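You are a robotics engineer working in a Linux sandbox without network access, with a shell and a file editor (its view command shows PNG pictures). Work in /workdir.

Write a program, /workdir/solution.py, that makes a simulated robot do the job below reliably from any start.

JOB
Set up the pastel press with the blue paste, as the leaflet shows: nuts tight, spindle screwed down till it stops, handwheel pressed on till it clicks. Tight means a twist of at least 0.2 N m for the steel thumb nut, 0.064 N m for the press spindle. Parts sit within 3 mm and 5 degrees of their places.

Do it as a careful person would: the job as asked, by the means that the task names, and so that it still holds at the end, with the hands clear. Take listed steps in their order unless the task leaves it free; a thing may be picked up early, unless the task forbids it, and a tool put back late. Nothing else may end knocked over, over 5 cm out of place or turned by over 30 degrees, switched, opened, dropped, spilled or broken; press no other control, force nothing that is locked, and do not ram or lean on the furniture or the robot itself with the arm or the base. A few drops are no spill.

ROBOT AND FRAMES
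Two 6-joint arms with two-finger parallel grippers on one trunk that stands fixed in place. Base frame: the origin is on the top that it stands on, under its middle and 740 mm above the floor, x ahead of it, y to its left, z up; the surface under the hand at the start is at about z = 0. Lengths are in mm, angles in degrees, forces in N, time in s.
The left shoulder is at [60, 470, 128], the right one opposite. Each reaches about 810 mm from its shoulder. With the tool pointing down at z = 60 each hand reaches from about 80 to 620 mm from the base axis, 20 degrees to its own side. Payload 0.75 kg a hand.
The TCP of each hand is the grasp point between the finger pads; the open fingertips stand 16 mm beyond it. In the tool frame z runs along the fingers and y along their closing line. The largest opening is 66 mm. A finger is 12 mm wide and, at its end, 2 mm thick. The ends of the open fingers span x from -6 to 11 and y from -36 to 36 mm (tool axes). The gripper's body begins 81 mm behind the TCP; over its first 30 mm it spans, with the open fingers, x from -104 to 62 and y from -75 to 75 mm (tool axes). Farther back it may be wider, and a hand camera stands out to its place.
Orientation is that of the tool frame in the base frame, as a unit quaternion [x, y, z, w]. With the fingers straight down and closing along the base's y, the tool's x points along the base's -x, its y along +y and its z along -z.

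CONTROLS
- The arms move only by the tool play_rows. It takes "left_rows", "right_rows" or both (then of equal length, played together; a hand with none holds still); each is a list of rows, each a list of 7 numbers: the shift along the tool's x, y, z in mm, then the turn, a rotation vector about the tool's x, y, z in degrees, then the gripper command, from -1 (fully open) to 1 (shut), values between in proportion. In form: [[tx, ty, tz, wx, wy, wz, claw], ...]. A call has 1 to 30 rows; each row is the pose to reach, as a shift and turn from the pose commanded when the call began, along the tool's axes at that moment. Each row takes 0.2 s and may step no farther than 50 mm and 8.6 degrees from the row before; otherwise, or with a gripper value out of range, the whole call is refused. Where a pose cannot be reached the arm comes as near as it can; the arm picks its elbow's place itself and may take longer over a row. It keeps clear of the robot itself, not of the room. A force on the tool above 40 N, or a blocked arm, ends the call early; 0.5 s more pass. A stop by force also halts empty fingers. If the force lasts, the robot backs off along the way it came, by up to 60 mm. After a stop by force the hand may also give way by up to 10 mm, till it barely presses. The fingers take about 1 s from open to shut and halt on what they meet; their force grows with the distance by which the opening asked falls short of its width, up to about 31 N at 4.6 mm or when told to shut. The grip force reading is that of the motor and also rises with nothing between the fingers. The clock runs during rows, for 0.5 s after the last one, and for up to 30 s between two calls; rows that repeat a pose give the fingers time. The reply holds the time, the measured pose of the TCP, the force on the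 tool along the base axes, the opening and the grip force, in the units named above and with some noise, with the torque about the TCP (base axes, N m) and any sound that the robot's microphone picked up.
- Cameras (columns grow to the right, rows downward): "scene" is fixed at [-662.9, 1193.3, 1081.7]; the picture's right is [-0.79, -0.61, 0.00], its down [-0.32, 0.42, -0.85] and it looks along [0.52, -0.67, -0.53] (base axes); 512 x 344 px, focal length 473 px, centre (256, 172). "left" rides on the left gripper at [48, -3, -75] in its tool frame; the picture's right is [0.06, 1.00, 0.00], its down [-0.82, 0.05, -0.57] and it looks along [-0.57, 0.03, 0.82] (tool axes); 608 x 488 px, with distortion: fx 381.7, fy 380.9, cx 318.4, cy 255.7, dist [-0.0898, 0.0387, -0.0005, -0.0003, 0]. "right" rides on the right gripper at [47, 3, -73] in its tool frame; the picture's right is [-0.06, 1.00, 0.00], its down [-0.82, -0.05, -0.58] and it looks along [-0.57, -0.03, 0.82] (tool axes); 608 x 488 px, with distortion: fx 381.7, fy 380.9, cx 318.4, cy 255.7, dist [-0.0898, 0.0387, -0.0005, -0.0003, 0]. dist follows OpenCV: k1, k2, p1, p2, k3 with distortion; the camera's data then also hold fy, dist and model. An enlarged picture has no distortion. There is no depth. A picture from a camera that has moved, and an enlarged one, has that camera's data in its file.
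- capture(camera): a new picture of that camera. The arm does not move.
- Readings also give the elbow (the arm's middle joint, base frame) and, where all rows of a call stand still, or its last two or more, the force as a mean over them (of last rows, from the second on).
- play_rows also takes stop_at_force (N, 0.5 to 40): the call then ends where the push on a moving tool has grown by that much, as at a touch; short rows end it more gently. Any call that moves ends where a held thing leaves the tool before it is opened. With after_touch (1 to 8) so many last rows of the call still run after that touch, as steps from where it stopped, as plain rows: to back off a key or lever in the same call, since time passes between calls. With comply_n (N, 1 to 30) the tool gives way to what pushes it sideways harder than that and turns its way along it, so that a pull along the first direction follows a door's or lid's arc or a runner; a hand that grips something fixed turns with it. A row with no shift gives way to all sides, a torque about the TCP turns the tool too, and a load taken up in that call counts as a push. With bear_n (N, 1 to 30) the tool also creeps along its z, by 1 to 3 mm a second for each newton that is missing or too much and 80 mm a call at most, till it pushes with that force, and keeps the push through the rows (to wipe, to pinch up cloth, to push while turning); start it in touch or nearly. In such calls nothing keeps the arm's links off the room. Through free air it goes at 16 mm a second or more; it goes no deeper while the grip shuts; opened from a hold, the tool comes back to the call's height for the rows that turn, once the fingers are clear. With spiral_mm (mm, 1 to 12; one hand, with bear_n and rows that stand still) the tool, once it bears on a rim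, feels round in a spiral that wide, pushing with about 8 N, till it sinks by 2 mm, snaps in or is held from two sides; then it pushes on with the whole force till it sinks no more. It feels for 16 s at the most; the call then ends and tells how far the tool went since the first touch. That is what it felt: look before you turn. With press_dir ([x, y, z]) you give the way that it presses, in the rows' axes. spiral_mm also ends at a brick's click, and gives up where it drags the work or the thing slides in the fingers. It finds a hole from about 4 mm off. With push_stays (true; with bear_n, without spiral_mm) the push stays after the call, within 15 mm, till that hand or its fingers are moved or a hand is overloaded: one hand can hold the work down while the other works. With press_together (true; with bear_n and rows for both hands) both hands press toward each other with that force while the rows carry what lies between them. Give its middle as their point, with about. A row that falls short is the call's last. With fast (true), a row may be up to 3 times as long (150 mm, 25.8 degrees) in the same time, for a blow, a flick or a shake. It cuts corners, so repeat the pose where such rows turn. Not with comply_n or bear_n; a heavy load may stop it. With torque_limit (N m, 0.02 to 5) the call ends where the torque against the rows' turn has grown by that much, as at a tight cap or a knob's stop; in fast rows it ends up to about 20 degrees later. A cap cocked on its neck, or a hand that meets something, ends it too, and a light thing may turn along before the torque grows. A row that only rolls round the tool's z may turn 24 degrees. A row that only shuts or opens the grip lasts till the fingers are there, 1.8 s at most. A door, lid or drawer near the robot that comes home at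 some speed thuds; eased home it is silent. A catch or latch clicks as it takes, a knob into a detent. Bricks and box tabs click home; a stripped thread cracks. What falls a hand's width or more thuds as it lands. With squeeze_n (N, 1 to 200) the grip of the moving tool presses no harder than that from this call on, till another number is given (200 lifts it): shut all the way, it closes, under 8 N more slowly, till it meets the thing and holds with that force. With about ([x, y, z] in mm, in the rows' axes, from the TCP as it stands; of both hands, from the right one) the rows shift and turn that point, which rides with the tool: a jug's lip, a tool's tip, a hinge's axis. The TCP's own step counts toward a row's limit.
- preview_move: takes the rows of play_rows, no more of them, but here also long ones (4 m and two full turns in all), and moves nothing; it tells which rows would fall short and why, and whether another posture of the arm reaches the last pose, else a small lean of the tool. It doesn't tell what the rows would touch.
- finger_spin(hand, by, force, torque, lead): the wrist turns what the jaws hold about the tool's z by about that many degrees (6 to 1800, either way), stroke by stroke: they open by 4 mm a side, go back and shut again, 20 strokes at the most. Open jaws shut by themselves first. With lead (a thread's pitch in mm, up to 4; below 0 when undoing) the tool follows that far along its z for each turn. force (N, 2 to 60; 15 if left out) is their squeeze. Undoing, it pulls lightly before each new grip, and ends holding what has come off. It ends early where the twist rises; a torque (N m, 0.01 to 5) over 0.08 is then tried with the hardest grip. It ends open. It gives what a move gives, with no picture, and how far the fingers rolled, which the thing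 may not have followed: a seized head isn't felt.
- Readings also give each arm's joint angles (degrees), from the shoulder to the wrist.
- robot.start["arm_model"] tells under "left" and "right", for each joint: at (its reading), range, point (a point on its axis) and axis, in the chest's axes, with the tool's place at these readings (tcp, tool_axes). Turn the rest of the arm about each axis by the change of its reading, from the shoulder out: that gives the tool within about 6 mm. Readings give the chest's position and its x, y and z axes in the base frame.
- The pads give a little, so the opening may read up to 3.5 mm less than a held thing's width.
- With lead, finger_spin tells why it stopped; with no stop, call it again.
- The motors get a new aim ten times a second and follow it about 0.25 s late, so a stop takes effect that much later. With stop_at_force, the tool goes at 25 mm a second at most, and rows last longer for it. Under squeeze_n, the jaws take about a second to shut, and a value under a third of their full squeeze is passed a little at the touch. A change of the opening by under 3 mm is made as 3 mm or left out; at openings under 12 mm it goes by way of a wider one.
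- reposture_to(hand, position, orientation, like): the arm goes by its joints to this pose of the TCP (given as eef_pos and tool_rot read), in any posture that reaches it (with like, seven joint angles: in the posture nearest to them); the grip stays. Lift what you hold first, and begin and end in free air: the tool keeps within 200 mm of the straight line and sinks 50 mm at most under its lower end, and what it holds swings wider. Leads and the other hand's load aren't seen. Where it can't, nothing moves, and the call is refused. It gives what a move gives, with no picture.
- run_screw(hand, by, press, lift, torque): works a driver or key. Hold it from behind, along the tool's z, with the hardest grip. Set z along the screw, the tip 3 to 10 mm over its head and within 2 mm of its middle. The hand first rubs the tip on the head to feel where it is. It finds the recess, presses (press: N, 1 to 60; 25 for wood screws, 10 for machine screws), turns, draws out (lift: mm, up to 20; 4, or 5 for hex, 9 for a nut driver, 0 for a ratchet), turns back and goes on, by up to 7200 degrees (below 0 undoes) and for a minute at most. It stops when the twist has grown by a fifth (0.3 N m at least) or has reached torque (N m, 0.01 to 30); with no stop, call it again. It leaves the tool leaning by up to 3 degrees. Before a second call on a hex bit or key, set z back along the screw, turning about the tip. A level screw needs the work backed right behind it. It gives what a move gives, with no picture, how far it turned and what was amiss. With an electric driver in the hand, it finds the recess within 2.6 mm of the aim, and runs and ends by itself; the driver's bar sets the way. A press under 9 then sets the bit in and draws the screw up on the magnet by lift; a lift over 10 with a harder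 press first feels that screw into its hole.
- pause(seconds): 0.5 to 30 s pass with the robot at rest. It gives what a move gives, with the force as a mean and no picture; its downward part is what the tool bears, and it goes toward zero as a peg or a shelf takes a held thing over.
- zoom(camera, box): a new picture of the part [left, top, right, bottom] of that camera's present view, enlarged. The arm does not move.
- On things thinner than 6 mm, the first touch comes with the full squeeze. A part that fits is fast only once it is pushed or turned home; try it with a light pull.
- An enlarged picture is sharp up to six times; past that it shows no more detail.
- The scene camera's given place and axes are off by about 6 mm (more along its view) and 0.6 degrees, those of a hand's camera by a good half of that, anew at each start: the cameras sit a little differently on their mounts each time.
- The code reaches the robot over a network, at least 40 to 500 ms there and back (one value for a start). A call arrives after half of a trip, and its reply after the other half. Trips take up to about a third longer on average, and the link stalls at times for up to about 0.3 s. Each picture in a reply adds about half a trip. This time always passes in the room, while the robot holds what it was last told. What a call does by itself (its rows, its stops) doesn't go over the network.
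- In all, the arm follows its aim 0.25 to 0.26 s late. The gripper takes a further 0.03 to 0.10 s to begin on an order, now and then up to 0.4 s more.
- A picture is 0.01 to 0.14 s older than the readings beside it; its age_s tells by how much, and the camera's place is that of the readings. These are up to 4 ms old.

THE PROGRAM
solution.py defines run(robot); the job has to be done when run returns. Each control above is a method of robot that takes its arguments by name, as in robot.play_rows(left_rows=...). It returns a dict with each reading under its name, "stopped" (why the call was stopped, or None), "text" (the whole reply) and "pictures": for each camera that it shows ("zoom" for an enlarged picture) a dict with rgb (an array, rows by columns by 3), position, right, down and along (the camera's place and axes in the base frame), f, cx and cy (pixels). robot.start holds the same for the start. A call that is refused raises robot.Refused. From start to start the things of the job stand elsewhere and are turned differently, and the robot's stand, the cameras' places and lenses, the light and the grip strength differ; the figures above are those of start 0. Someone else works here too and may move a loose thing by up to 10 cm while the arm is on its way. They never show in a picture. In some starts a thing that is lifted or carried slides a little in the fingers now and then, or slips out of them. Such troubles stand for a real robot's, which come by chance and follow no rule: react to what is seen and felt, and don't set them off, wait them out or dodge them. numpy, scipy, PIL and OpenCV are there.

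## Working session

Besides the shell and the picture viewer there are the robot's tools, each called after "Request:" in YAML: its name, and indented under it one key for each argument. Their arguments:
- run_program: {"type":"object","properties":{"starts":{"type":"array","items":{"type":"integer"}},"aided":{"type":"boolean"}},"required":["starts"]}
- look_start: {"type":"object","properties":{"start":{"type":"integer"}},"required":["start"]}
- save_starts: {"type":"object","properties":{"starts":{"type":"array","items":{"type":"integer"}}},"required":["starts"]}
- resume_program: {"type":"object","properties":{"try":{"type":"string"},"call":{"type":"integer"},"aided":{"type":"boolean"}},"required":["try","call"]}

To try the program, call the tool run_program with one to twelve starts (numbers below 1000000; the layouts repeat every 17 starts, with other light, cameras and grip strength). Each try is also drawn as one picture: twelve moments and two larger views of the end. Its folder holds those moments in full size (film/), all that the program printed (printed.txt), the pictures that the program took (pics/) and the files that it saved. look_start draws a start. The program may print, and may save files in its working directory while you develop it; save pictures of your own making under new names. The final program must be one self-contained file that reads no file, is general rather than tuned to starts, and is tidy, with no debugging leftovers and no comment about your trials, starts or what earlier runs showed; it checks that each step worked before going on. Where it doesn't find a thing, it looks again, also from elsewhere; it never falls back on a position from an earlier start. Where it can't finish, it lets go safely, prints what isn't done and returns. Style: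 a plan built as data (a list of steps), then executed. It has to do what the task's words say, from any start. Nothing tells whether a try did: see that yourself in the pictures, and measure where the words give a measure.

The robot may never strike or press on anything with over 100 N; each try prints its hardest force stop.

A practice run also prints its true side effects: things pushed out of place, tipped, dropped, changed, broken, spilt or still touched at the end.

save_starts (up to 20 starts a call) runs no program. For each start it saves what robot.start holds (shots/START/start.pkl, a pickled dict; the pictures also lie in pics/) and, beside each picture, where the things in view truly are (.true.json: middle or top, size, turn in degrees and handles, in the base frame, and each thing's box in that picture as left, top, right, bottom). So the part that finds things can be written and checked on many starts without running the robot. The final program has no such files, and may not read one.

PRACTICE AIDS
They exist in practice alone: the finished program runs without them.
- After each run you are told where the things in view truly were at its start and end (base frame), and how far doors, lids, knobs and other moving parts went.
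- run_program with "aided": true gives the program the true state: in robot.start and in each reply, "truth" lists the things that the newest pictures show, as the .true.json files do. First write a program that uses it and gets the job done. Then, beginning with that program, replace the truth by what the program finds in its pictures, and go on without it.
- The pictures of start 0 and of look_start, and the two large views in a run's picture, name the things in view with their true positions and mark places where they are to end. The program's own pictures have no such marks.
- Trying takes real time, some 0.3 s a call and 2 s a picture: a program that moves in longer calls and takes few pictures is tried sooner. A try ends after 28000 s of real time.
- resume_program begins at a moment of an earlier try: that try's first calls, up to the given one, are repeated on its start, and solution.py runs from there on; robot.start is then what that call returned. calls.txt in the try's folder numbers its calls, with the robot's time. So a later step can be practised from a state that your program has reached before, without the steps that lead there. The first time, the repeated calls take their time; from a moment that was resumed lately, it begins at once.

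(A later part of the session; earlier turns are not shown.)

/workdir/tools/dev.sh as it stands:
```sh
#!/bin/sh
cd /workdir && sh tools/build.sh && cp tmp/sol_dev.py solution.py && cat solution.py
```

Request:
run_program:
  starts: [46,47,48,49,50,51,52,53,54,55,56,57]
  aided: false

```text
start 46: the program ran to its end; ended at 1393 s after 619 calls; force stops 0; side effects: none; picture: runs/035_start46/film.png
truly, at the start (base frame, mm): catch tray middle [227.0, 124.0, 8.0], turned -6.0 degrees; brass die middle [397.0, 206.0, 16.0], turned -100.0 degrees; steel barrel middle [93.0, 129.0, 35.0], turned -90.0 degrees; blue paste slug middle [455.0, 323.0, 23.0], turned 11.0 degrees; white piston middle [514.0, 113.0, 16.0], turned -40.0 degrees; red yoke middle [499.0, -57.0, 11.0], turned 107.0 degrees; steel thumb nut middle [408.0, -146.0, 8.0], turned -14.0 degrees; steel thumb nut middle [175.0, -294.0, 8.0], turned -26.0 degrees; press spindle middle [229.0, -111.0, 37.0], turned 104.0 degrees; black handwheel middle [426.0, -287.0, 9.0], turned -116.0 degrees
truly, at the end (base frame, mm): steel barrel middle [359.0, 0.0, 93.0], turned 86.0 degrees; red yoke middle [360.0, -1.0, 167.0], turned 90.0 degrees; steel thumb nut middle [360.0, -58.0, 177.0], turned -46.0 degrees; press spindle middle [360.0, -1.0, 186.0], turned 117.0 degrees; black handwheel middle [360.0, -1.0, 219.0], turned -80.0 degrees; press leaflet middle [634.0, 391.0, 133.0], turned -91.0 degrees
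Done: slide the catch tray under the bridge.
Done: set the die in the bridge.
Done: set the barrel on the die.
Done: put the blue paste in the barrel.
Done: set the piston on the paste.
Done: set the yoke on the posts.
Done: tighten the right thumb nut.
While trying to tighten the left thumb nut: the nut is not where it was.
Done: tighten the left thumb nut.
Done: screw the spindle down till it stops.
Done: press the handwheel on till it clicks.

start 47: the program ran to its end; ended at 1408 s after 589 calls; force stops 0; side effects: none; picture: runs/035_start47/film.png
truly, at the start (base frame, mm): catch tray middle [87.0, 173.0, 8.0], turned -36.0 degrees; brass die middle [312.0, 361.0, 16.0], turned 77.0 degrees; steel barrel middle [428.0, 262.0, 35.0], turned -155.0 degrees; blue paste slug middle [300.0, 116.0, 23.0], turned 65.0 degrees; white piston middle [195.0, 220.0, 16.0], turned 4.0 degrees; red yoke middle [28.0, -296.0, 11.0], turned -43.0 degrees; steel thumb nut middle [154.0, -117.0, 8.0], turned -93.0 degrees; steel thumb nut middle [329.0, -182.0, 8.0], turned 18.0 degrees; press spindle middle [216.0, -185.0, 37.0], turned 47.0 degrees; black handwheel middle [390.0, -326.0, 9.0], turned 174.0 degrees; press leaflet middle [578.0, 279.0, 133.0], turned -91.0 degrees; green paste tub middle [638.0, -545.0, 40.0], turned -95.0 degrees
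truly, at the end (base frame, mm): catch tray middle [284.0, -51.0, 16.0], turned -90.0 degrees; brass die middle [310.0, -51.0, 54.0], turned 42.0 degrees; steel barrel middle [309.0, -51.0, 93.0], turned 2.0 degrees; white piston middle [308.0, -50.0, 132.0], turned -140.0 degrees; red yoke middle [310.0, -50.0, 167.0], turned -90.0 degrees; steel thumb nut middle [310.0, -108.0, 177.0], turned -139.0 degrees; steel thumb nut middle [310.0, 8.0, 177.0], turned -3.0 degrees; press spindle middle [310.0, -50.0, 186.0], turned 22.0 degrees; black handwheel middle [310.0, -50.0, 219.0], turned -149.0 degrees; press leaflet middle [578.0, 279.0, 133.0], turned -91.0 degrees
Done: slide the catch tray under the bridge.
Done: set the die in the bridge.
Done: set the barrel on the die.
Done: put the blue paste in the barrel.
Done: set the piston on the paste.
Done: set the yoke on the posts.
Done: tighten the right thumb nut.
Done: tighten the left thumb nut.
Done: screw the spindle down till it stops.
Done: press the handwheel on till it clicks.

start 48: the program ran to its end; ended at 1286 s after 604 calls; force stops 0; side effects: none; picture: runs/035_start48/film.png
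truly, at the start (base frame, mm): catch tray middle [293.0, 88.0, 8.0], turned 80.0 degrees; brass die middle [183.0, 30.0, 16.0], turned 151.0 degrees; steel barrel middle [402.0, 318.0, 35.0], turned -8.0 degrees; blue paste slug middle [421.0, 167.0, 23.0], turned -92.0 degrees; white piston middle [288.0, 233.0, 16.0], turned -126.0 degrees; red yoke middle [546.0, -136.0, 11.0], turned 115.0 degrees; steel thumb nut middle [444.0, -284.0, 8.0], turned 178.0 degrees; press spindle middle [184.0, -102.0, 37.0], turned -157.0 degrees; black handwheel middle [433.0, -421.0, 9.0], turned -143.0 degrees; press leaflet middle [596.0, 322.0, 133.0], turned -89.0 degrees
truly, at the end (base frame, mm): steel barrel middle [360.0, -100.0, 93.0], turned 63.0 degrees; white piston middle [359.0, -99.0, 132.0], turned -31.0 degrees; red yoke middle [360.0, -101.0, 167.0], turned -90.0 degrees; steel thumb nut middle [360.0, -158.0, 177.0], turned 58.0 degrees; steel thumb nut middle [360.0, -42.0, 177.0], turned 169.0 degrees; black handwheel middle [360.0, -101.0, 219.0], turned -155.0 degrees; press leaflet middle [596.0, 322.0, 133.0], turned -89.0 degrees
While trying to slide the catch tray under the bridge: the tray has swung in the fingers.
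Done: slide the catch tray under the bridge.
Done: set the die in the bridge.
Done: set the barrel on the die.
Done: put the blue paste in the barrel.
Done: set the piston on the paste.
While trying to set the yoke on the posts: the yoke has left the fingers.
Done: set the yoke on the posts.
Done: tighten the right thumb nut.
Done: tighten the left thumb nut.
While trying to screw the spindle down till it stops: the spindle is not where it was.
Done: screw the spindle down till it stops.
Done: press the handwheel on till it clicks.

start 49: the program ran to its end; ended at 1303 s after 630 calls; force stops 0; side effects: none; picture: runs/035_start49/film.png
truly, at the start (base frame, mm): catch tray middle [231.0, 273.0, 8.0], turned -133.0 degrees; brass die middle [37.0, 135.0, 16.0], turned -142.0 degrees; steel barrel middle [384.0, -100.0, 35.0], turned -129.0 degrees; blue paste slug middle [247.0, 372.0, 23.0], turned 174.0 degrees; white piston middle [277.0, 168.0, 16.0], turned 177.0 degrees; red yoke middle [290.0, -277.0, 11.0], turned 74.0 degrees; steel thumb nut middle [147.0, 118.0, 8.0], turned 71.0 degrees; steel thumb nut middle [105.0, -346.0, 8.0], turned 80.0 degrees; press spindle middle [488.0, -285.0, 37.0], turned 105.0 degrees; black handwheel middle [389.0, -233.0, 9.0], turned -45.0 degrees; press leaflet middle [513.0, 406.0, 133.0], turned -85.0 degrees
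truly, at the end (base frame, mm): catch tray middle [235.0, -1.0, 16.0], turned -90.0 degrees; brass die middle [260.0, -1.0, 54.0], turned -129.0 degrees; steel barrel middle [260.0, -1.0, 93.0], turned 15.0 degrees; white piston middle [260.0, -1.0, 132.0], turned 164.0 degrees; red yoke middle [260.0, -1.0, 167.0], turned 90.0 degrees; steel thumb nut middle [260.0, 58.0, 177.0], turned -23.0 degrees; steel thumb nut middle [260.0, -58.0, 177.0], turned 175.0 degrees; press spindle middle [260.0, -1.0, 186.0], turned 152.0 degrees; black handwheel middle [260.0, -1.0, 219.0], turned -17.0 degrees; press leaflet middle [513.0, 406.0, 133.0], turned -85.0 degrees; green paste tub middle [588.0, -495.0, 40.0], turned -95.0 degrees; yellow paste tub middle [600.0, -380.0, 40.0], turned -81.0 degrees; purple paste tub middle [600.0, -610.0, 40.0], turned -109.0 degrees
Done: slide the catch tray under the bridge.
Done: set the die in the bridge.
While trying to set the barrel on the die: the barrel has left the fingers.
While trying to set the barrel on the die: the left arm was stopped on its way.
While trying to set the barrel on the die: the barrel has swung in the fingers.
Done: set the barrel on the die.
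Done: put the blue paste in the barrel.
Done: set the piston on the paste.
Done: set the yoke on the posts.
While trying to tighten the right thumb nut: the nut has left the fingers.
Done: tighten the right thumb nut.
Done: tighten the left thumb nut.
Done: screw the spindle down till it stops.
Done: press the handwheel on till it clicks.

start 50: the program ran to its end; ended at 1796 s after 717 calls; force stops 0; side effects: none; picture: runs/035_start50/film.png
truly, at the start (base frame, mm): catch tray middle [110.0, 149.0, 8.0], turned 108.0 degrees; brass die middle [196.0, 389.0, 16.0], turned 56.0 degrees; steel barrel middle [481.0, -12.0, 35.0], turned -40.0 degrees; blue paste slug middle [286.0, 271.0, 23.0], turned -12.0 degrees; white piston middle [390.0, 334.0, 16.0], turned 162.0 degrees; red yoke middle [110.0, -117.0, 11.0], turned -1.0 degrees; steel thumb nut middle [310.0, -193.0, 8.0], turned -117.0 degrees; steel thumb nut middle [479.0, -179.0, 8.0], turned -75.0 degrees; press spindle middle [496.0, -132.0, 37.0], turned 174.0 degrees; black handwheel middle [93.0, -335.0, 9.0], turned -125.0 degrees; press leaflet middle [529.0, 359.0, 133.0], turned -90.0 degrees
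truly, at the end (base frame, mm): catch tray middle [285.0, -51.0, 16.0], turned -90.0 degrees; steel barrel middle [310.0, -50.0, 93.0], turned -111.0 degrees; red yoke middle [310.0, -51.0, 167.0], turned 90.0 degrees; steel thumb nut middle [310.0, 8.0, 177.0], turned 132.0 degrees; steel thumb nut middle [310.0, -108.0, 177.0], turned -118.0 degrees; press spindle middle [310.0, -51.0, 186.0], turned 172.0 degrees; black handwheel middle [310.0, -51.0, 219.0], turned -4.0 degrees; press leaflet middle [529.0, 359.0, 133.0], turned -90.0 degrees
While trying to slide the catch tray under the bridge: the tray does not sit as it should.
Done: slide the catch tray under the bridge.
While trying to set the die in the bridge: the die is not where it was.
Done: set the die in the bridge.
Done: set the barrel on the die.
Done: put the blue paste in the barrel.
Done: set the piston on the paste.
Done: set the yoke on the posts.
Done: tighten the right thumb nut.
While trying to tighten the left thumb nut: the nut has left the fingers.
While trying to tighten the left thumb nut: the left arm does not come to rest where it should.
Done: tighten the left thumb nut.
Done: screw the spindle down till it stops.
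Done: press the handwheel on till it clicks.

start 51: the program ran to its end; ended at 1399 s after 589 calls; force stops 0; side effects: none; picture: runs/035_start51/film.png
truly, at the start (base frame, mm): catch tray middle [188.0, 314.0, 8.0], turned 79.0 degrees; brass die middle [184.0, 103.0, 16.0], turned -112.0 degrees; steel barrel middle [279.0, 412.0, 35.0], turned 102.0 degrees; blue paste slug middle [280.0, 66.0, 23.0], turned 157.0 degrees; white piston middle [340.0, -91.0, 16.0], turned 156.0 degrees; red yoke middle [230.0, -422.0, 11.0], turned -2.0 degrees; steel thumb nut middle [258.0, -247.0, 8.0], turned -92.0 degrees; press spindle middle [30.0, -256.0, 37.0], turned 87.0 degrees; press leaflet middle [509.0, 95.0, 133.0], turned -96.0 degrees
truly, at the end (base frame, mm): catch tray middle [235.0, -99.0, 16.0], turned 90.0 degrees; brass die middle [260.0, -99.0, 54.0], turned -159.0 degrees; steel barrel middle [260.0, -99.0, 93.0], turned -127.0 degrees; blue paste slug middle [261.0, -99.0, 93.0], turned 146.0 degrees; white piston middle [260.0, -99.0, 132.0], turned -96.0 degrees; red yoke middle [260.0, -100.0, 167.0], turned -90.0 degrees; steel thumb nut middle [260.0, -42.0, 177.0], turned -25.0 degrees; steel thumb nut middle [260.0, -158.0, 177.0], turned 100.0 degrees; black handwheel middle [260.0, -100.0, 219.0], turned -107.0 degrees; yellow paste tub middle [600.0, -480.0, 40.0], turned -81.0 degrees; green paste tub middle [588.0, -595.0, 40.0], turned -95.0 degrees
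While trying to slide the catch tray under the bridge: the tray is not where it was.
While trying to slide the catch tray under the bridge: the tray does not sit as it should.
Done: slide the catch tray under the bridge.
Done: set the die in the bridge.
Done: set the barrel on the die.
Done: put the blue paste in the barrel.
Done: set the piston on the paste.
While trying to set the yoke on the posts: the yoke has swung in the fingers.
Done: set the yoke on the posts.
Done: tighten the right thumb nut.
Done: tighten the left thumb nut.
Done: screw the spindle down till it stops.
Done: press the handwheel on till it clicks.

start 52: the program ran to its end; ended at 1843 s after 786 calls; force stops 0; side effects: none; picture: runs/035_start52/film.png
truly, at the start (base frame, mm): catch tray middle [370.0, 274.0, 8.0], turned -6.0 degrees; brass die middle [349.0, 76.0, 16.0], turned 42.0 degrees; steel barrel middle [223.0, 390.0, 35.0], turned 155.0 degrees; blue paste slug middle [261.0, 197.0, 23.0], turned 21.0 degrees; white piston middle [125.0, 202.0, 16.0], turned -70.0 degrees; red yoke middle [166.0, -222.0, 11.0], turned 14.0 degrees; steel thumb nut middle [373.0, -314.0, 8.0], turned 42.0 degrees; press spindle middle [414.0, -99.0, 37.0], turned -129.0 degrees; black handwheel middle [415.0, -184.0, 9.0], turned -95.0 degrees; press leaflet middle [611.0, 231.0, 133.0], turned -92.0 degrees; green paste tub middle [638.0, -545.0, 40.0], turned -95.0 degrees
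truly, at the end (base frame, mm): catch tray middle [285.0, -51.0, 16.0], turned -89.0 degrees; brass die middle [310.0, -50.0, 54.0], turned -67.0 degrees; steel barrel middle [310.0, -51.0, 93.0], turned -129.0 degrees; white piston middle [309.0, -50.0, 132.0], turned 40.0 degrees; red yoke middle [310.0, -51.0, 167.0], turned 90.0 degrees; steel thumb nut middle [310.0, -108.0, 177.0], turned 46.0 degrees; steel thumb nut middle [310.0, 8.0, 177.0], turned 132.0 degrees; press spindle middle [310.0, -51.0, 186.0], turned 134.0 degrees; black handwheel middle [310.0, -51.0, 219.0], turned 37.0 degrees
While trying to slide the catch tray under the bridge: the tray is not where it was.
Done: slide the catch tray under the bridge.
While trying to set the die in the bridge: the die has left the fingers.
While trying to set the die in the bridge: the die has left the fingers.
Done: set the die in the bridge.
While trying to set the barrel on the die: the barrel has left the fingers.
Done: set the barrel on the die.
Done: put the blue paste in the barrel.
Done: set the piston on the paste.
Done: set the yoke on the posts.
Done: tighten the right thumb nut.
While trying to tighten the left thumb nut: the nut has left the fingers.
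Done: tighten the left thumb nut.
Done: screw the spindle down till it stops.
Done: press the handwheel on till it clicks.

start 53: the program ran to its end; ended at 1345 s after 584 calls; force stops 0; side effects: none; picture: runs/035_start53/film.png
truly, at the start (base frame, mm): catch tray middle [360.0, 322.0, 8.0], turned -30.0 degrees; brass die middle [466.0, 108.0, 16.0], turned -26.0 degrees; steel barrel middle [227.0, 0.0, 35.0], turned -22.0 degrees; blue paste slug middle [452.0, -136.0, 23.0], turned -88.0 degrees; white piston middle [361.0, 123.0, 16.0], turned 162.0 degrees; red yoke middle [246.0, -367.0, 11.0], turned 146.0 degrees; steel thumb nut middle [276.0, -233.0, 8.0], turned -107.0 degrees; steel thumb nut middle [482.0, -278.0, 8.0], turned -170.0 degrees; press spindle middle [329.0, -241.0, 37.0], turned 157.0 degrees; black handwheel middle [62.0, -180.0, 9.0], turned 124.0 degrees; press leaflet middle [627.0, 181.0, 133.0], turned -86.0 degrees
truly, at the end (base frame, mm): catch tray middle [335.0, -99.0, 16.0], turned 90.0 degrees; brass die middle [361.0, -99.0, 54.0], turned -50.0 degrees; steel barrel middle [361.0, -100.0, 93.0], turned -35.0 degrees; blue paste slug middle [361.0, -100.0, 93.0], turned -63.0 degrees; white piston middle [362.0, -100.0, 132.0], turned 102.0 degrees; red yoke middle [360.0, -101.0, 167.0], turned -90.0 degrees; steel thumb nut middle [360.0, -42.0, 177.0], turned -91.0 degrees; steel thumb nut middle [360.0, -158.0, 177.0], turned -165.0 degrees; press spindle middle [360.0, -101.0, 186.0], turned -109.0 degrees; black handwheel middle [360.0, -101.0, 219.0], turned 76.0 degrees
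While trying to slide the catch tray under the bridge: the left arm does not come to rest where it should.
Done: slide the catch tray under the bridge.
Done: set the die in the bridge.
Done: set the barrel on the die.
Done: put the blue paste in the barrel.
Done: set the piston on the paste.
Done: set the yoke on the posts.
Done: tighten the right thumb nut.
Done: tighten the left thumb nut.
Done: screw the spindle down till it stops.
Done: press the handwheel on till it clicks.

start 54: the program ran to its end; ended at 1265 s after 550 calls; force stops 0; side effects: none; picture: runs/035_start54/film.png
truly, at the start (base frame, mm): catch tray middle [137.0, 252.0, 8.0], turned -53.0 degrees; brass die middle [189.0, 129.0, 16.0], turned 46.0 degrees; steel barrel middle [287.0, 160.0, 35.0], turned -122.0 degrees; blue paste slug middle [409.0, 13.0, 23.0], turned 131.0 degrees; white piston middle [403.0, 175.0, 16.0], turned 123.0 degrees; red yoke middle [546.0, -236.0, 11.0], turned 61.0 degrees; steel thumb nut middle [422.0, -103.0, 8.0], turned 39.0 degrees; steel thumb nut middle [351.0, -339.0, 8.0], turned 120.0 degrees; press spindle middle [240.0, -235.0, 37.0], turned 68.0 degrees; black handwheel middle [171.0, -293.0, 9.0], turned 6.0 degrees; press leaflet middle [604.0, 204.0, 133.0], turned -93.0 degrees
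truly, at the end (base frame, mm): catch tray middle [285.0, -51.0, 16.0], turned 90.0 degrees; brass die middle [309.0, -50.0, 54.0], turned 46.0 degrees; steel barrel middle [309.0, -49.0, 93.0], turned 34.0 degrees; white piston middle [309.0, -49.0, 132.0], turned 75.0 degrees; red yoke middle [310.0, -51.0, 167.0], turned 90.0 degrees; steel thumb nut middle [310.0, -108.0, 177.0], turned 21.0 degrees; steel thumb nut middle [310.0, 8.0, 177.0], turned 124.0 degrees; black handwheel middle [310.0, -51.0, 219.0], turned 43.0 degrees
Done: slide the catch tray under the bridge.
While trying to set the die in the bridge: the die is not where it was.
Done: set the die in the bridge.
Done: set the barrel on the die.
Done: put the blue paste in the barrel.
Done: set the piston on the paste.
Done: set the yoke on the posts.
Done: tighten the right thumb nut.
Done: tighten the left thumb nut.
Done: screw the spindle down till it stops.
Done: press the handwheel on till it clicks.

start 55: the program ran to its end; ended at 1140 s after 557 calls; force stops 0; side effects: none; picture: runs/035_start55/film.png
truly, at the start (base frame, mm): catch tray middle [240.0, 166.0, 8.0], turned -18.0 degrees; brass die middle [236.0, 337.0, 16.0], turned -177.0 degrees; steel barrel middle [141.0, 143.0, 35.0], turned -33.0 degrees; blue paste slug middle [379.0, 173.0, 23.0], turned 139.0 degrees; white piston middle [399.0, 51.0, 16.0], turned -165.0 degrees; red yoke middle [9.0, -234.0, 11.0], turned 54.0 degrees; steel thumb nut middle [407.0, -87.0, 8.0], turned -55.0 degrees; steel thumb nut middle [310.0, -423.0, 8.0], turned -100.0 degrees; press spindle middle [261.0, -235.0, 37.0], turned 139.0 degrees; black handwheel middle [159.0, -124.0, 9.0], turned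 85.0 degrees; press leaflet middle [589.0, 295.0, 133.0], turned -94.0 degrees
truly, at the end (base frame, mm): catch tray middle [285.0, -51.0, 16.0], turned 91.0 degrees; steel barrel middle [309.0, -50.0, 93.0], turned 140.0 degrees; white piston middle [308.0, -49.0, 132.0], turned -118.0 degrees; red yoke middle [309.0, -51.0, 167.0], turned 90.0 degrees; steel thumb nut middle [310.0, -108.0, 177.0], turned -52.0 degrees; steel thumb nut middle [310.0, 8.0, 177.0], turned -84.0 degrees; press spindle middle [309.0, -51.0, 186.0], turned 80.0 degrees; black handwheel middle [309.0, -51.0, 219.0], turned 73.0 degrees; press leaflet middle [589.0, 295.0, 133.0], turned -94.0 degrees
Done: slide the catch tray under the bridge.
Done: set the die in the bridge.
Done: set the barrel on the die.
Done: put the blue paste in the barrel.
Done: set the piston on the paste.
Done: set the yoke on the posts.
Done: tighten the right thumb nut.
Done: tighten the left thumb nut.
Done: screw the spindle down till it stops.
Done: press the handwheel on till it clicks.

start 56: the program ran to its end; ended at 1359 s after 632 calls; force stops 0; side effects: none; picture: runs/035_start56/film.png
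truly, at the start (base frame, mm): catch tray middle [210.0, 386.0, 8.0], turned -67.0 degrees; brass die middle [205.0, 285.0, 16.0], turned -6.0 degrees; steel barrel middle [468.0, -41.0, 35.0], turned 96.0 degrees; blue paste slug middle [442.0, 194.0, 23.0], turned -13.0 degrees; white piston middle [336.0, 170.0, 16.0], turned -69.0 degrees; red yoke middle [337.0, -279.0, 11.0], turned -146.0 degrees; steel thumb nut middle [425.0, 86.0, 8.0], turned -160.0 degrees; steel thumb nut middle [484.0, -101.0, 8.0], turned -179.0 degrees; press spindle middle [212.0, -230.0, 37.0], turned -154.0 degrees; black handwheel middle [175.0, -155.0, 9.0], turned -149.0 degrees; press leaflet middle [606.0, 293.0, 133.0], turned -92.0 degrees
truly, at the end (base frame, mm): catch tray middle [285.0, -1.0, 16.0], turned 90.0 degrees; brass die middle [311.0, 0.0, 54.0], turned -17.0 degrees; steel barrel middle [310.0, 1.0, 93.0], turned 171.0 degrees; white piston middle [311.0, 0.0, 132.0], turned -81.0 degrees; red yoke middle [311.0, 0.0, 167.0], turned 90.0 degrees; steel thumb nut middle [310.0, 58.0, 177.0], turned 160.0 degrees; steel thumb nut middle [310.0, -58.0, 177.0], turned 176.0 degrees; black handwheel middle [311.0, 0.0, 219.0], turned 96.0 degrees; press leaflet middle [606.0, 293.0, 133.0], turned -92.0 degrees
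Done: slide the catch tray under the bridge.
Done: set the die in the bridge.
Done: set the barrel on the die.
Done: put the blue paste in the barrel.
Done: set the piston on the paste.
Done: set the yoke on the posts.
Done: tighten the right thumb nut.
Done: tighten the left thumb nut.
While trying to screw the spindle down till it stops: the spindle has left the fingers.
Done: screw the spindle down till it stops.
While trying to press the handwheel on till it clicks: the handwheel is not where it was.
Done: press the handwheel on till it clicks.

start 57: the program ran to its end; ended at 1464 s after 566 calls; force stops 0; side effects: none; picture: runs/035_start57/film.png
truly, at the start (base frame, mm): catch tray middle [286.0, 315.0, 8.0], turned -91.0 degrees; brass die middle [407.0, 306.0, 16.0], turned 55.0 degrees; steel barrel middle [472.0, 95.0, 35.0], turned -131.0 degrees; blue paste slug middle [149.0, 347.0, 23.0], turned -160.0 degrees; white piston middle [145.0, 149.0, 16.0], turned -119.0 degrees; red yoke middle [405.0, -270.0, 11.0], turned 133.0 degrees; steel thumb nut middle [119.0, -58.0, 8.0], turned 126.0 degrees; steel thumb nut middle [200.0, -10.0, 8.0], turned 153.0 degrees; black handwheel middle [198.0, -183.0, 9.0], turned -29.0 degrees
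truly, at the end (base frame, mm): catch tray middle [335.0, 99.0, 16.0], turned -90.0 degrees; brass die middle [359.0, 100.0, 54.0], turned 20.0 degrees; steel barrel middle [359.0, 100.0, 93.0], turned 74.0 degrees; white piston middle [359.0, 100.0, 132.0], turned -47.0 degrees; red yoke middle [360.0, 99.0, 167.0], turned -91.0 degrees; steel thumb nut middle [360.0, 42.0, 177.0], turned 103.0 degrees; steel thumb nut middle [360.0, 158.0, 177.0], turned 160.0 degrees; black handwheel middle [360.0, 99.0, 219.0], turned 43.0 degrees; press leaflet middle [625.0, 483.0, 133.0], turned -89.0 degrees
Done: slide the catch tray under the bridge.
Done: set the die in the bridge.
Done: set the barrel on the die.
While trying to put the blue paste in the barrel: the slug has left the fingers.
Done: put the blue paste in the barrel.
Done: set the piston on the paste.
Done: set the yoke on the posts.
Done: tighten the right thumb nut.
Done: tighten the left thumb nut.
Done: screw the spindle down till it stops.
Done: press the handwheel on till it clicks.
```

View /workdir/runs/035_start49/film.png

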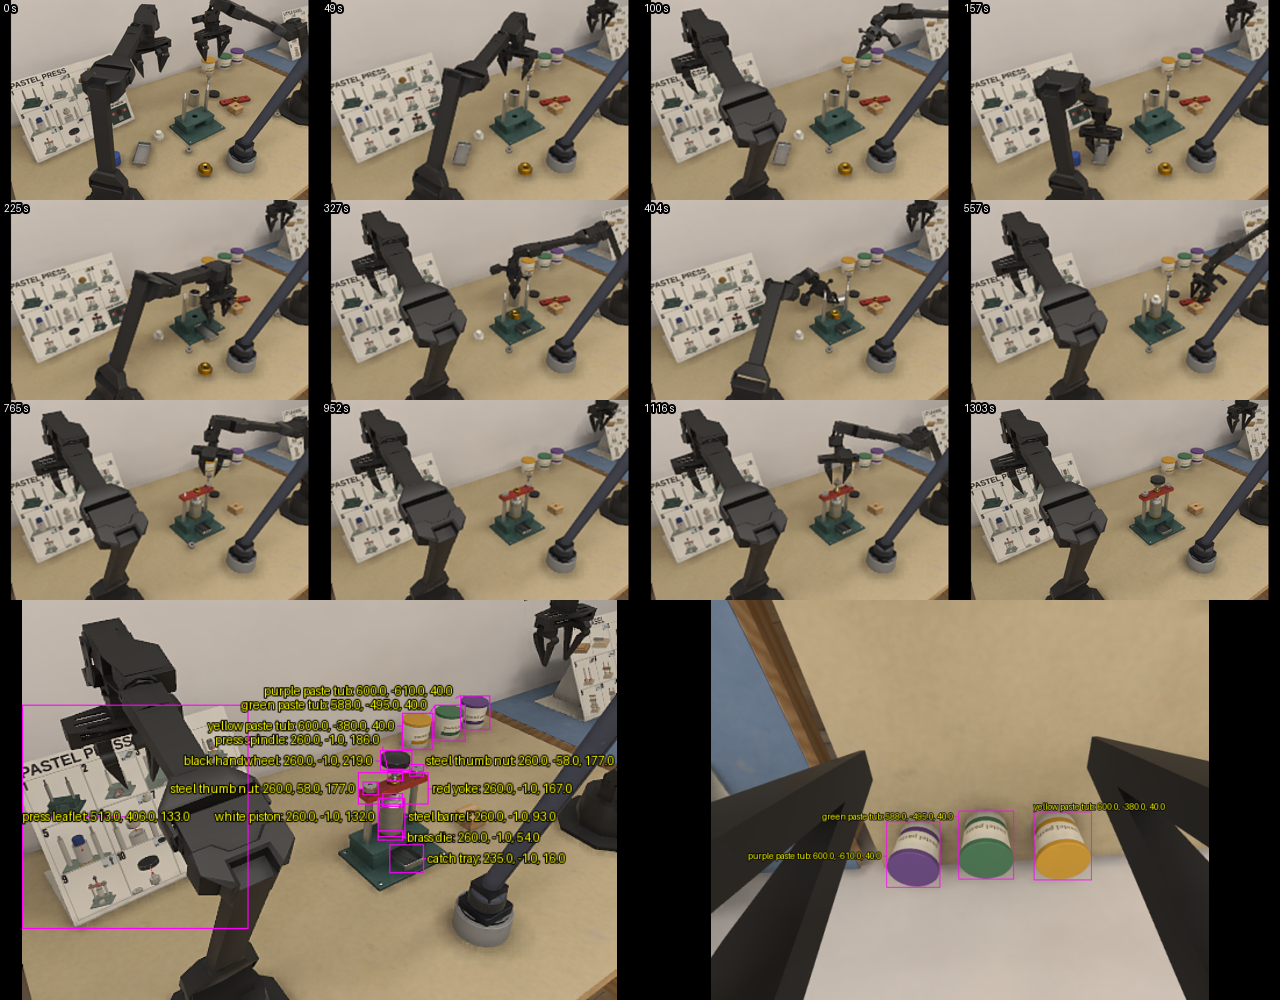

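```bash
cd /workdir && cp solution.py tmp/solution_v2.py && ls runs/035_start49 && head -c 1500 runs/035_start49/calls.txt && echo && for s in 46 47 48 49 50 51 52 53 54 55 56 57; do echo "== $s"; grep -n -i "block\|stopp\|refus\|thud\|crack" runs/035_start$s/calls.txt | cut -c1-220 | head -20; done; cat tools/calls.py tools/tw.py
```

```text
calls.txt
film
film.png
pics
printed.txt
solution.py
1 0.8 s reposture_to
2 5.8 s play_rows
3 6.6 s reposture_to
4 11.3 s play_rows
5 11.4 s capture
6 13.6 s play_rows
7 13.7 s capture
8 15.9 s play_rows
9 16.0 s capture
10 19.2 s play_rows
11 19.2 s capture
12 21.3 s play_rows
13 21.3 s capture
14 23.3 s play_rows
15 23.4 s capture
16 25.4 s play_rows
17 25.5 s capture
18 27.5 s play_rows
19 27.6 s capture
20 29.8 s play_rows
21 29.8 s capture
22 40.9 s play_rows
23 40.9 s capture
24 45.0 s play_rows
25 45.0 s capture
26 48.6 s play_rows
27 48.6 s capture
28 52.2 s play_rows
29 52.2 s capture
30 56.6 s play_rows
31 56.6 s capture
32 58.4 s play_rows
33 58.4 s capture
34 64.4 s play_rows
35 69.2 s play_rows
36 69.2 s capture
37 71.4 s play_rows
38 71.5 s capture
39 73.7 s play_rows
40 73.8 s capture
41 77.0 s play_rows
42 77.1 s capture
43 79.3 s play_rows
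44 79.4 s capture
45 81.4 s play_rows
46 81.4 s capture
47 83.4 s play_rows
48 83.5 s capture
49 85.5 s play_rows
50 85.6 s capture
51 87.8 s play_rows
52 87.8 s capture
53 100.3 s play_rows
54 100.3 s capture
55 105.2 s play_rows
56 105.2 s capture
57 110.9 s play_rows
58 110.9 s capture
59 113.9 s play_rows
60 114.0 s capture
61 119.5 s play_rows
62 119.6 s capture
63 121.5 s play_rows
64 121.5 s capture
65 127.5 s play_rows
66 140.2 s play_rows
67 140.2 s capture
68 143.9 s play_rows
69 144.0 s capture
70 146.3 s play_rows
71 148.5 s play_rows
72 150.7 s play_rows
73 151.8 s play_rows
74 153.0 s play_rows
75 154.0 s play_rows
76 154.9 s play_rows
77 155.7 s play_rows
78 15
== 46
== 47
== 48
== 49
== 50
== 51
== 52
== 53
== 54
== 55
== 56
== 57
import pickle,sys,numpy as np,glob
np.set_printoptions(precision=1,suppress=True,linewidth=200)
d=glob.glob('/workdir/runs/%s*'%sys.argv[1])[0]
L=pickle.load(open(d+'/log.pkl','rb')); n=len(open(d+'/calls.txt').read().strip().split('\n')); base=n-(len(L)-1)
a=int(sys.argv[2]) if len(sys.argv)>2 else 0; b=int(sys.argv[3]) if len(sys.argv)>3 else 99999
for i,(name,kw,r) in enumerate(L):
    k=base+i
    if not a<=k<=b: continue
    side=kw.get('hand') or kw.get('camera') or ('left' if 'left_rows' in kw else 'right')
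    extra=[l for l in r['text'].split('\n') if not l.startswith(('clock','left_','right_','chest')) and 'joints allow' not in l]
    if len(sys.argv)==2 and not (r['stopped'] or (extra and name not in('capture','start'))): continue
    if name in('capture','zoom'): print(k,name,side); continue
    rows=kw.get(side+'_rows',[])
    print(k,name,side,len(rows),np.array(rows[-1]) if rows else '',{x:y for x,y in kw.items() if 'rows' not in x and x not in('hand','position','orientation','like')},r['clock'],r[side+'_eef_pos'],'F',r[side+'_force'],'T',r[side+'_wrist_torque'],'w',r[side+'_width'],r[side+'_finger_force'],r['stopped'],extra)
import sys,re,glob
for f in sorted(glob.glob('/workdir/runs/%s*/log.txt'%sys.argv[1])):
    out=[]; cur=None
    for l in open(f):
        w=l.split()
        if 'ACTION screw_down' in l: cur=[w[3]]; out.append(cur)
        elif 'STROKE' in l: cur.append('%s%d'%(w[2][0],round(float(w[4]))))
        elif len(w)>1 and w[1]=='wind': cur.append((float(w[2]),float(w[3])))
    print(f.split('/')[-2][4:].ljust(8),' | '.join('%s %-3s %4d: %s'%(c[0][:3],c[1],sum(a for a,_ in c[2:]),' '.join('%2d'%round(100*t) for _,t in c[2:][-6:])) for c in out if len(c)>2))
```

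```bash
cd /workdir && cat tmp/sol_dev.py; cat dev/devrun.py; cat dev/rec.py; cat dev/hooks.py; cat tools/ev.sh tools/lg.sh; sh tools/dev.sh
```

```text
import sys; sys.path.insert(0,'/workdir/dev')
from devrun import full
def run(robot): full(robot)
import sys; sys.path[:0]=['/workdir/dev','/workdir/tools']
from prog import *
import prog, hooks, traceback, shutil
from hooks import log, checkpoint
from rec import Rec
def full(robot,upto=99,before=None):
    shutil.copy('/workdir/dev/prog.py','prog_used.txt')
    r=Rec(robot); hooks.S.update(rec=r,on=True)
    try:
        if r.start['clock']>1:
            f=hooks.restore(r)
            for a in f.arms: a.anchored=False
        else:
            f=Fitter(r); f.next=0
            f.eyes.survey(['holder']+[s.kind for s in PLAN]); checkpoint(f,'survey')
        if before: before(f)
        while f.next<min(upto,len(PLAN)):
            f.carry_out(PLAN[f.next]); f.next+=1; checkpoint(f,'done %d %s'%(f.next,PLAN[f.next-1].kind))
        f.room.park(); log('FINISHED',f.arms[0].readings['clock'])
    except Exception: log('FAILED',traceback.format_exc())
    finally: r.save()
import pickle
class Rec:
    """robot stand-in that logs every call"""
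    cap=760
    def __init__(s,robot):
        s.robot=robot; s.log=[]; s.start=robot.start; s.Refused=robot.Refused; s.keep('start',{},robot.start); s.n=0; s.truth=robot.start.get('truth')
    def keep(s,name,kw,r):
        d={k:v for k,v in r.items() if k!='pictures'}
        d['pictures']={c:{a:b for a,b in p.items() if a!='rgb'} for c,p in r.get('pictures',{}).items()}
        s.log.append((name,kw,d))
    def __getattr__(s,name):
        if name.startswith('__'): raise AttributeError(name)
        def f(**kw):
            s.n+=1
            if s.n>s.cap: raise RuntimeError('call cap')
            r=getattr(s.robot,name)(**kw); s.keep(name,kw,r)
            if 'truth' in r: s.truth=r['truth']
            return r
        return f
    def save(s): pickle.dump(s.log,open('log.pkl','wb'))
"""development hooks: logging, overlays, checkpoints"""
import numpy as np, cv2, pickle, os, glob, io, time
np.set_printoptions(precision=2,suppress=True,linewidth=220)
S=dict(rec=None,base=0,on=False,fitter=None)
def ncall(): return S['base']+S['rec'].n if S['rec'] else 0
KIND={'catch tray':'tray','brass die':'die','steel barrel':'barrel','blue paste slug':'slug','white piston':'piston','red yoke':'yoke','steel thumb nut':'nut','press spindle':'spindle','black handwheel':'handwheel','press leaflet':'leaflet'}
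def log(*a):
    if a and a[0] is None:
        import prog
        th,press=a[1:]; T=[t for t in (S['rec'] and S['rec'].truth or []) if KIND.get(t['name'])==th.kind]
        if not T: return
        true=np.array([round((press.at[0]-10)/50)*50+10,round(press.at[1]/50)*50,0])
        h=prog.hull(th.solids); P=prog.shift(*true)@prog.inv(press.pose)@th.pose; mid=prog.apply(P,(0,0,h[:,2].max()/2))
        t=min(T,key=lambda t:np.linalg.norm(mid-t['centre']))
        a=('   TRUTH',th.kind,'true-believed',t['centre']-mid,'at',t['centre']-true,'yaw',t['yaw'],'tilt',t['tilt'],'believed tilt',prog.tilt(P))
    if S['on']:
        with open('log.txt','a') as f: print('[%d]'%ncall(),*[round(float(x),2) if isinstance(x,(float,np.floating)) else x for x in a],file=f)
    elif os.environ.get('V'): print(*[round(float(x),2) if isinstance(x,(float,np.floating)) else x for x in a])
def show(view,solids,place,c=(0,255,0)):
    if not S['on']: return
    import prog
    os.makedirs('ov',exist_ok=True)
    if not hasattr(view,'n'): view.n=ncall()
    f='ov/%04d.png'%view.n
    im=cv2.imread(f) if os.path.exists(f) else view.rgb[:,:,::-1].copy()
    _,px,_=view.outline(solids,place,[(view.fingers,prog.inv(view.model.mount))])
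    for u in px[::2]: cv2.circle(im,tuple(np.round(u*8).astype(int)),3,c,-1,cv2.LINE_AA,3)
    cv2.imwrite(f,im)
class P(pickle.Pickler):
    def persistent_id(s,o): return 'robot' if o is S['rec'] and o is not None else None
def loadck(f,robot=None):
    u=pickle.Unpickler(open(f,'rb')); u.persistent_load=lambda i:robot
    return u.load()
def checkpoint(fitter,name,pause=True):
    if not S['on']: return
    if pause: fitter.arms[0].call('pause',seconds=0.5)
    r=fitter.arms[0].readings; os.makedirs('ck',exist_ok=True)
    with open('ck/%04d_%s.pkl'%(ncall(),'_'.join('%.1f'%x for x in [r['clock'],*r['left_eef_pos'],*r['right_eef_pos']])),'wb') as f: P(f).dump(fitter)
    log('CHECKPOINT',name,r['clock'])
def restore(rec):
    r=rec.start; key=np.array([r['clock'],*r['left_eef_pos'],*r['right_eef_pos']])
    def d(f): return np.linalg.norm((np.array(os.path.basename(f)[:-4].split('_')[1:],float)-key)*[2,1,1,1,1,1,1])
    f=min(sorted(glob.glob('/workdir/runs/*/ck/*.pkl'),reverse=True),key=d,default=None)
    if f is None or d(f)>15: return None
    S['base']=int(os.path.basename(f)[:4]); log('restored',f,d(f))
    fit=loadck(f,rec); fit.arms[0].readings.update(r)
    import prog
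    for t in fit.room.things:
        if t.kind in prog.SHAPES: t.solids=prog.SHAPES[t.kind]
    return fit
#!/bin/sh
# ev.sh RUNPREFIX starts...
r=$1; shift
for s in "$@"; do echo "=== $s"; grep -E "examine|TROUBLE|DROPPED|FAILED|RELAY|Error|Impasse|FINISHED" /workdir/runs/${r}_start$s/log.txt | grep -v "on purpose" | python3 -c "
import sys,re
n=0;last=None
for l in sys.stdin:
    l=re.sub(r' +',' ',l.strip()).replace('[ ','[').replace(' ]',']')
    m=re.match(r'(\[\d+\]) examine (\w+) \[.*?\] ([\d.]+) (\d+) ([\d.]+) (.*)',l)
    if m:
        if float(m[3])<0.5: n+=1; continue
        l='%s ex %s %s/%s tilt %s %s'%m.groups()
    if n: print('   (%d low)'%n); n=0
    if l.split(' ',1)[-1]!=last: print(l[:110])
    last=l.split(' ',1)[-1]
if n: print('   (%d low)'%n)
"; done
#!/bin/sh
# lg.sh RUN from to [exclude-regex]
awk -v a=$2 -v b=$3 '{n=substr($1,2)+0; if($1 ~ /^\[/){on=(n>=a&&n<=b)}; if(on)print}' /workdir/runs/$1/log.txt | grep -Ev "${4:-route}" | sed 's/np.int32//g; s/  */ /g; s/\[ /[/g; s/ \]/]/g' | cut -c1-${W:-200}
import sys; sys.path.insert(0,'/workdir/dev')
from devrun import full
def run(robot): full(robot)
```

Request:
run_program:
  starts: [49,50,51,53,48]
  aided: true

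```text
start 49: the program ran to its end; ended at 1201 s after 599 calls; force stops 0; side effects: none; picture: runs/036_start49/film.png
truly, at the start (base frame, mm): catch tray middle [231.0, 273.0, 8.0], turned -133.0 degrees; brass die middle [37.0, 135.0, 16.0], turned -142.0 degrees; steel barrel middle [384.0, -100.0, 35.0], turned -129.0 degrees; blue paste slug middle [247.0, 372.0, 23.0], turned 174.0 degrees; white piston middle [277.0, 168.0, 16.0], turned 177.0 degrees; red yoke middle [290.0, -277.0, 11.0], turned 74.0 degrees; steel thumb nut middle [147.0, 118.0, 8.0], turned 71.0 degrees; steel thumb nut middle [105.0, -346.0, 8.0], turned 80.0 degrees; press spindle middle [488.0, -285.0, 37.0], turned 105.0 degrees; black handwheel middle [389.0, -233.0, 9.0], turned -45.0 degrees; press leaflet middle [513.0, 406.0, 133.0], turned -85.0 degrees
truly, at the end (base frame, mm): catch tray middle [235.0, -1.0, 16.0], turned -90.0 degrees; brass die middle [261.0, -1.0, 54.0], turned -131.0 degrees; steel barrel middle [261.0, -1.0, 93.0], turned -115.0 degrees; white piston middle [261.0, -1.0, 132.0], turned 164.0 degrees; red yoke middle [260.0, -1.0, 167.0], turned 90.0 degrees; steel thumb nut middle [260.0, -58.0, 177.0], turned -16.0 degrees; steel thumb nut middle [260.0, 58.0, 177.0], turned -66.0 degrees; press spindle middle [260.0, -1.0, 186.0], turned 146.0 degrees; black handwheel middle [260.0, -1.0, 219.0], turned -21.0 degrees; press leaflet middle [513.0, 406.0, 133.0], turned -85.0 degrees; green paste tub middle [588.0, -495.0, 40.0], turned -95.0 degrees; yellow paste tub middle [600.0, -380.0, 40.0], turned -81.0 degrees; purple paste tub middle [600.0, -610.0, 40.0], turned -109.0 degrees

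start 50: the program ran to its end; ended at 1435 s after 593 calls; force stops 0; side effects: none; picture: runs/036_start50/film.png
truly, at the start (base frame, mm): catch tray middle [110.0, 149.0, 8.0], turned 108.0 degrees; brass die middle [196.0, 389.0, 16.0], turned 56.0 degrees; steel barrel middle [481.0, -12.0, 35.0], turned -40.0 degrees; blue paste slug middle [286.0, 271.0, 23.0], turned -12.0 degrees; white piston middle [390.0, 334.0, 16.0], turned 162.0 degrees; red yoke middle [110.0, -117.0, 11.0], turned -1.0 degrees; steel thumb nut middle [310.0, -193.0, 8.0], turned -117.0 degrees; steel thumb nut middle [479.0, -179.0, 8.0], turned -75.0 degrees; press spindle middle [496.0, -132.0, 37.0], turned 174.0 degrees; black handwheel middle [93.0, -335.0, 9.0], turned -125.0 degrees; press leaflet middle [529.0, 359.0, 133.0], turned -90.0 degrees
truly, at the end (base frame, mm): catch tray middle [285.0, -51.0, 16.0], turned -90.0 degrees; steel barrel middle [310.0, -50.0, 93.0], turned -112.0 degrees; red yoke middle [311.0, -50.0, 167.0], turned 90.0 degrees; steel thumb nut middle [310.0, 8.0, 177.0], turned -163.0 degrees; steel thumb nut middle [310.0, -108.0, 177.0], turned -93.0 degrees; press spindle middle [311.0, -50.0, 186.0], turned 172.0 degrees; black handwheel middle [311.0, -50.0, 219.0], turned 92.0 degrees; press leaflet middle [529.0, 359.0, 133.0], turned -90.0 degrees

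start 51: the program ran to its end; ended at 989 s after 361 calls; force stops 0; side effects: none; picture: runs/036_start51/film.png
truly, at the start (base frame, mm): catch tray middle [188.0, 314.0, 8.0], turned 79.0 degrees; brass die middle [184.0, 103.0, 16.0], turned -112.0 degrees; steel barrel middle [279.0, 412.0, 35.0], turned 102.0 degrees; blue paste slug middle [280.0, 66.0, 23.0], turned 157.0 degrees; white piston middle [340.0, -91.0, 16.0], turned 156.0 degrees; red yoke middle [230.0, -422.0, 11.0], turned -2.0 degrees; steel thumb nut middle [258.0, -247.0, 8.0], turned -92.0 degrees; press spindle middle [30.0, -256.0, 37.0], turned 87.0 degrees; press leaflet middle [509.0, 95.0, 133.0], turned -96.0 degrees
truly, at the end (base frame, mm): catch tray middle [235.0, -99.0, 16.0], turned -90.0 degrees; steel barrel middle [260.0, -100.0, 93.0], turned -127.0 degrees; white piston middle [261.0, -100.0, 132.0], turned 48.0 degrees; red yoke middle [204.0, -479.0, 11.0], turned -6.0 degrees; steel thumb nut middle [258.0, -247.0, 8.0], turned -92.0 degrees; steel thumb nut middle [454.0, -313.0, 8.0], turned 108.0 degrees; press spindle middle [30.0, -256.0, 37.0], turned 87.0 degrees; black handwheel middle [273.0, -543.0, 9.0], turned -156.0 degrees; yellow paste tub middle [600.0, -480.0, 40.0], turned -81.0 degrees; green paste tub middle [588.0, -595.0, 40.0], turned -95.0 degrees
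While trying to set the yoke on the posts: the yoke is not where it was.

start 53: the program ran to its end; ended at 1522 s after 653 calls; force stops 0; side effects: none; picture: runs/036_start53/film.png
truly, at the start (base frame, mm): catch tray middle [360.0, 322.0, 8.0], turned -30.0 degrees; brass die middle [466.0, 108.0, 16.0], turned -26.0 degrees; steel barrel middle [227.0, 0.0, 35.0], turned -22.0 degrees; blue paste slug middle [452.0, -136.0, 23.0], turned -88.0 degrees; white piston middle [361.0, 123.0, 16.0], turned 162.0 degrees; red yoke middle [246.0, -367.0, 11.0], turned 146.0 degrees; steel thumb nut middle [276.0, -233.0, 8.0], turned -107.0 degrees; steel thumb nut middle [482.0, -278.0, 8.0], turned -170.0 degrees; press spindle middle [329.0, -241.0, 37.0], turned 157.0 degrees; black handwheel middle [62.0, -180.0, 9.0], turned 124.0 degrees; press leaflet middle [627.0, 181.0, 133.0], turned -86.0 degrees
truly, at the end (base frame, mm): catch tray middle [335.0, -99.0, 16.0], turned 89.0 degrees; brass die middle [360.0, -99.0, 54.0], turned -50.0 degrees; steel barrel middle [361.0, -99.0, 93.0], turned -34.0 degrees; blue paste slug middle [362.0, -99.0, 93.0], turned -52.0 degrees; white piston middle [361.0, -99.0, 132.0], turned -161.0 degrees; red yoke middle [360.0, -100.0, 167.0], turned -90.0 degrees; steel thumb nut middle [360.0, -42.0, 177.0], turned -78.0 degrees; steel thumb nut middle [360.0, -158.0, 177.0], turned -166.0 degrees; press spindle middle [360.0, -100.0, 186.0], turned 73.0 degrees; black handwheel middle [360.0, -100.0, 219.0], turned 76.0 degrees
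While trying to slide the catch tray under the bridge: the tray does not sit as it should.
While trying to slide the catch tray under the bridge: the tray has swung in the fingers.

start 48: the program ran to its end; ended at 1283 s after 620 calls; force stops 0; side effects: none; picture: runs/036_start48/film.png
truly, at the start (base frame, mm): catch tray middle [293.0, 88.0, 8.0], turned 80.0 degrees; brass die middle [183.0, 30.0, 16.0], turned 151.0 degrees; steel barrel middle [402.0, 318.0, 35.0], turned -8.0 degrees; blue paste slug middle [421.0, 167.0, 23.0], turned -92.0 degrees; white piston middle [288.0, 233.0, 16.0], turned -126.0 degrees; red yoke middle [546.0, -136.0, 11.0], turned 115.0 degrees; steel thumb nut middle [444.0, -284.0, 8.0], turned 178.0 degrees; press spindle middle [184.0, -102.0, 37.0], turned -157.0 degrees; black handwheel middle [433.0, -421.0, 9.0], turned -143.0 degrees; press leaflet middle [596.0, 322.0, 133.0], turned -89.0 degrees
truly, at the end (base frame, mm): steel barrel middle [360.0, -99.0, 93.0], turned 63.0 degrees; white piston middle [359.0, -99.0, 132.0], turned 174.0 degrees; red yoke middle [360.0, -101.0, 167.0], turned -90.0 degrees; steel thumb nut middle [360.0, -158.0, 177.0], turned 46.0 degrees; steel thumb nut middle [360.0, -42.0, 177.0], turned -165.0 degrees; black handwheel middle [360.0, -101.0, 219.0], turned -51.0 degrees; press leaflet middle [596.0, 322.0, 133.0], turned -89.0 degrees
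While trying to slide the catch tray under the bridge: the right arm does not come to rest where it should.
While trying to slide the catch tray under the bridge: there is no clear way for the right arm.
While trying to slide the catch tray under the bridge: the tray has swung in the fingers.
While trying to screw the spindle down till it stops: the spindle is not where it was.
```

```bash
cd /workdir && sh tools/ev.sh 036 51 53 48; grep -n "examine" runs/036_start51/log.txt | head -20; sh tools/lg.sh 036_start51 235 290
```

```text
=== 51
[227] TROUBLE the yoke is not where it was
[237] ex yoke 0.84/572 tilt 0.47 [204.02 -478.29 0.09]
[241] ex yoke 0.88/562 tilt 0.4 [203.64 -478.68 0.04]
[245] ex yoke 0.81/637 tilt 0.4 [205.05 -478.76 0.13]
[251] ex yoke 0.91/470 tilt 0.4 [205.28 -479.37 -0.03]
[361] FAILED Traceback (most recent call last):
raise Impasse(f'no {kind} is to be seen')
prog.Impasse: no yoke is to be seen
=== 53
[108] TROUBLE the tray does not sit as it should
[124] TROUBLE the tray has swung in the fingers
[653] FINISHED 1521.4
=== 48
[91] TROUBLE the right arm does not come to rest where it should
[92] TROUBLE there is no clear way for the right arm
[95] TROUBLE the tray has swung in the fingers
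[470] TROUBLE the spindle is not where it was
[479] ex spindle 0.71/250 tilt 77.71 [187.65 -106.17 4.]
[620] FINISHED 1283.4
265:[237] examine yoke [ 208.66 -478.12    0.  ] 0.84 572 0.47 [ 204.02 -478.29    0.09]
268:[241] examine yoke [ 251.16 -483.12    0.  ] 0.88 562 0.4 [ 203.64 -478.68    0.04]
271:[245] examine yoke [ 293.66 -488.12    0.  ] 0.81 637 0.4 [ 205.05 -478.76    0.13]
275:[251] examine yoke [ 178.66 -475.62    0.  ] 0.91 470 0.4 [ 205.28 -479.37   -0.03]
[237] examine yoke [208.66 -478.12 0.] 0.84 572 0.47 [204.02 -478.29 0.09]
[241] examine yoke [251.16 -483.12 0.] 0.88 562 0.4 [203.64 -478.68 0.04]
[245] examine yoke [293.66 -488.12 0.] 0.81 637 0.4 [205.05 -478.76 0.13]
[251] examine yoke [178.66 -475.62 0.] 0.91 470 0.4 [205.28 -479.37 -0.03]
```

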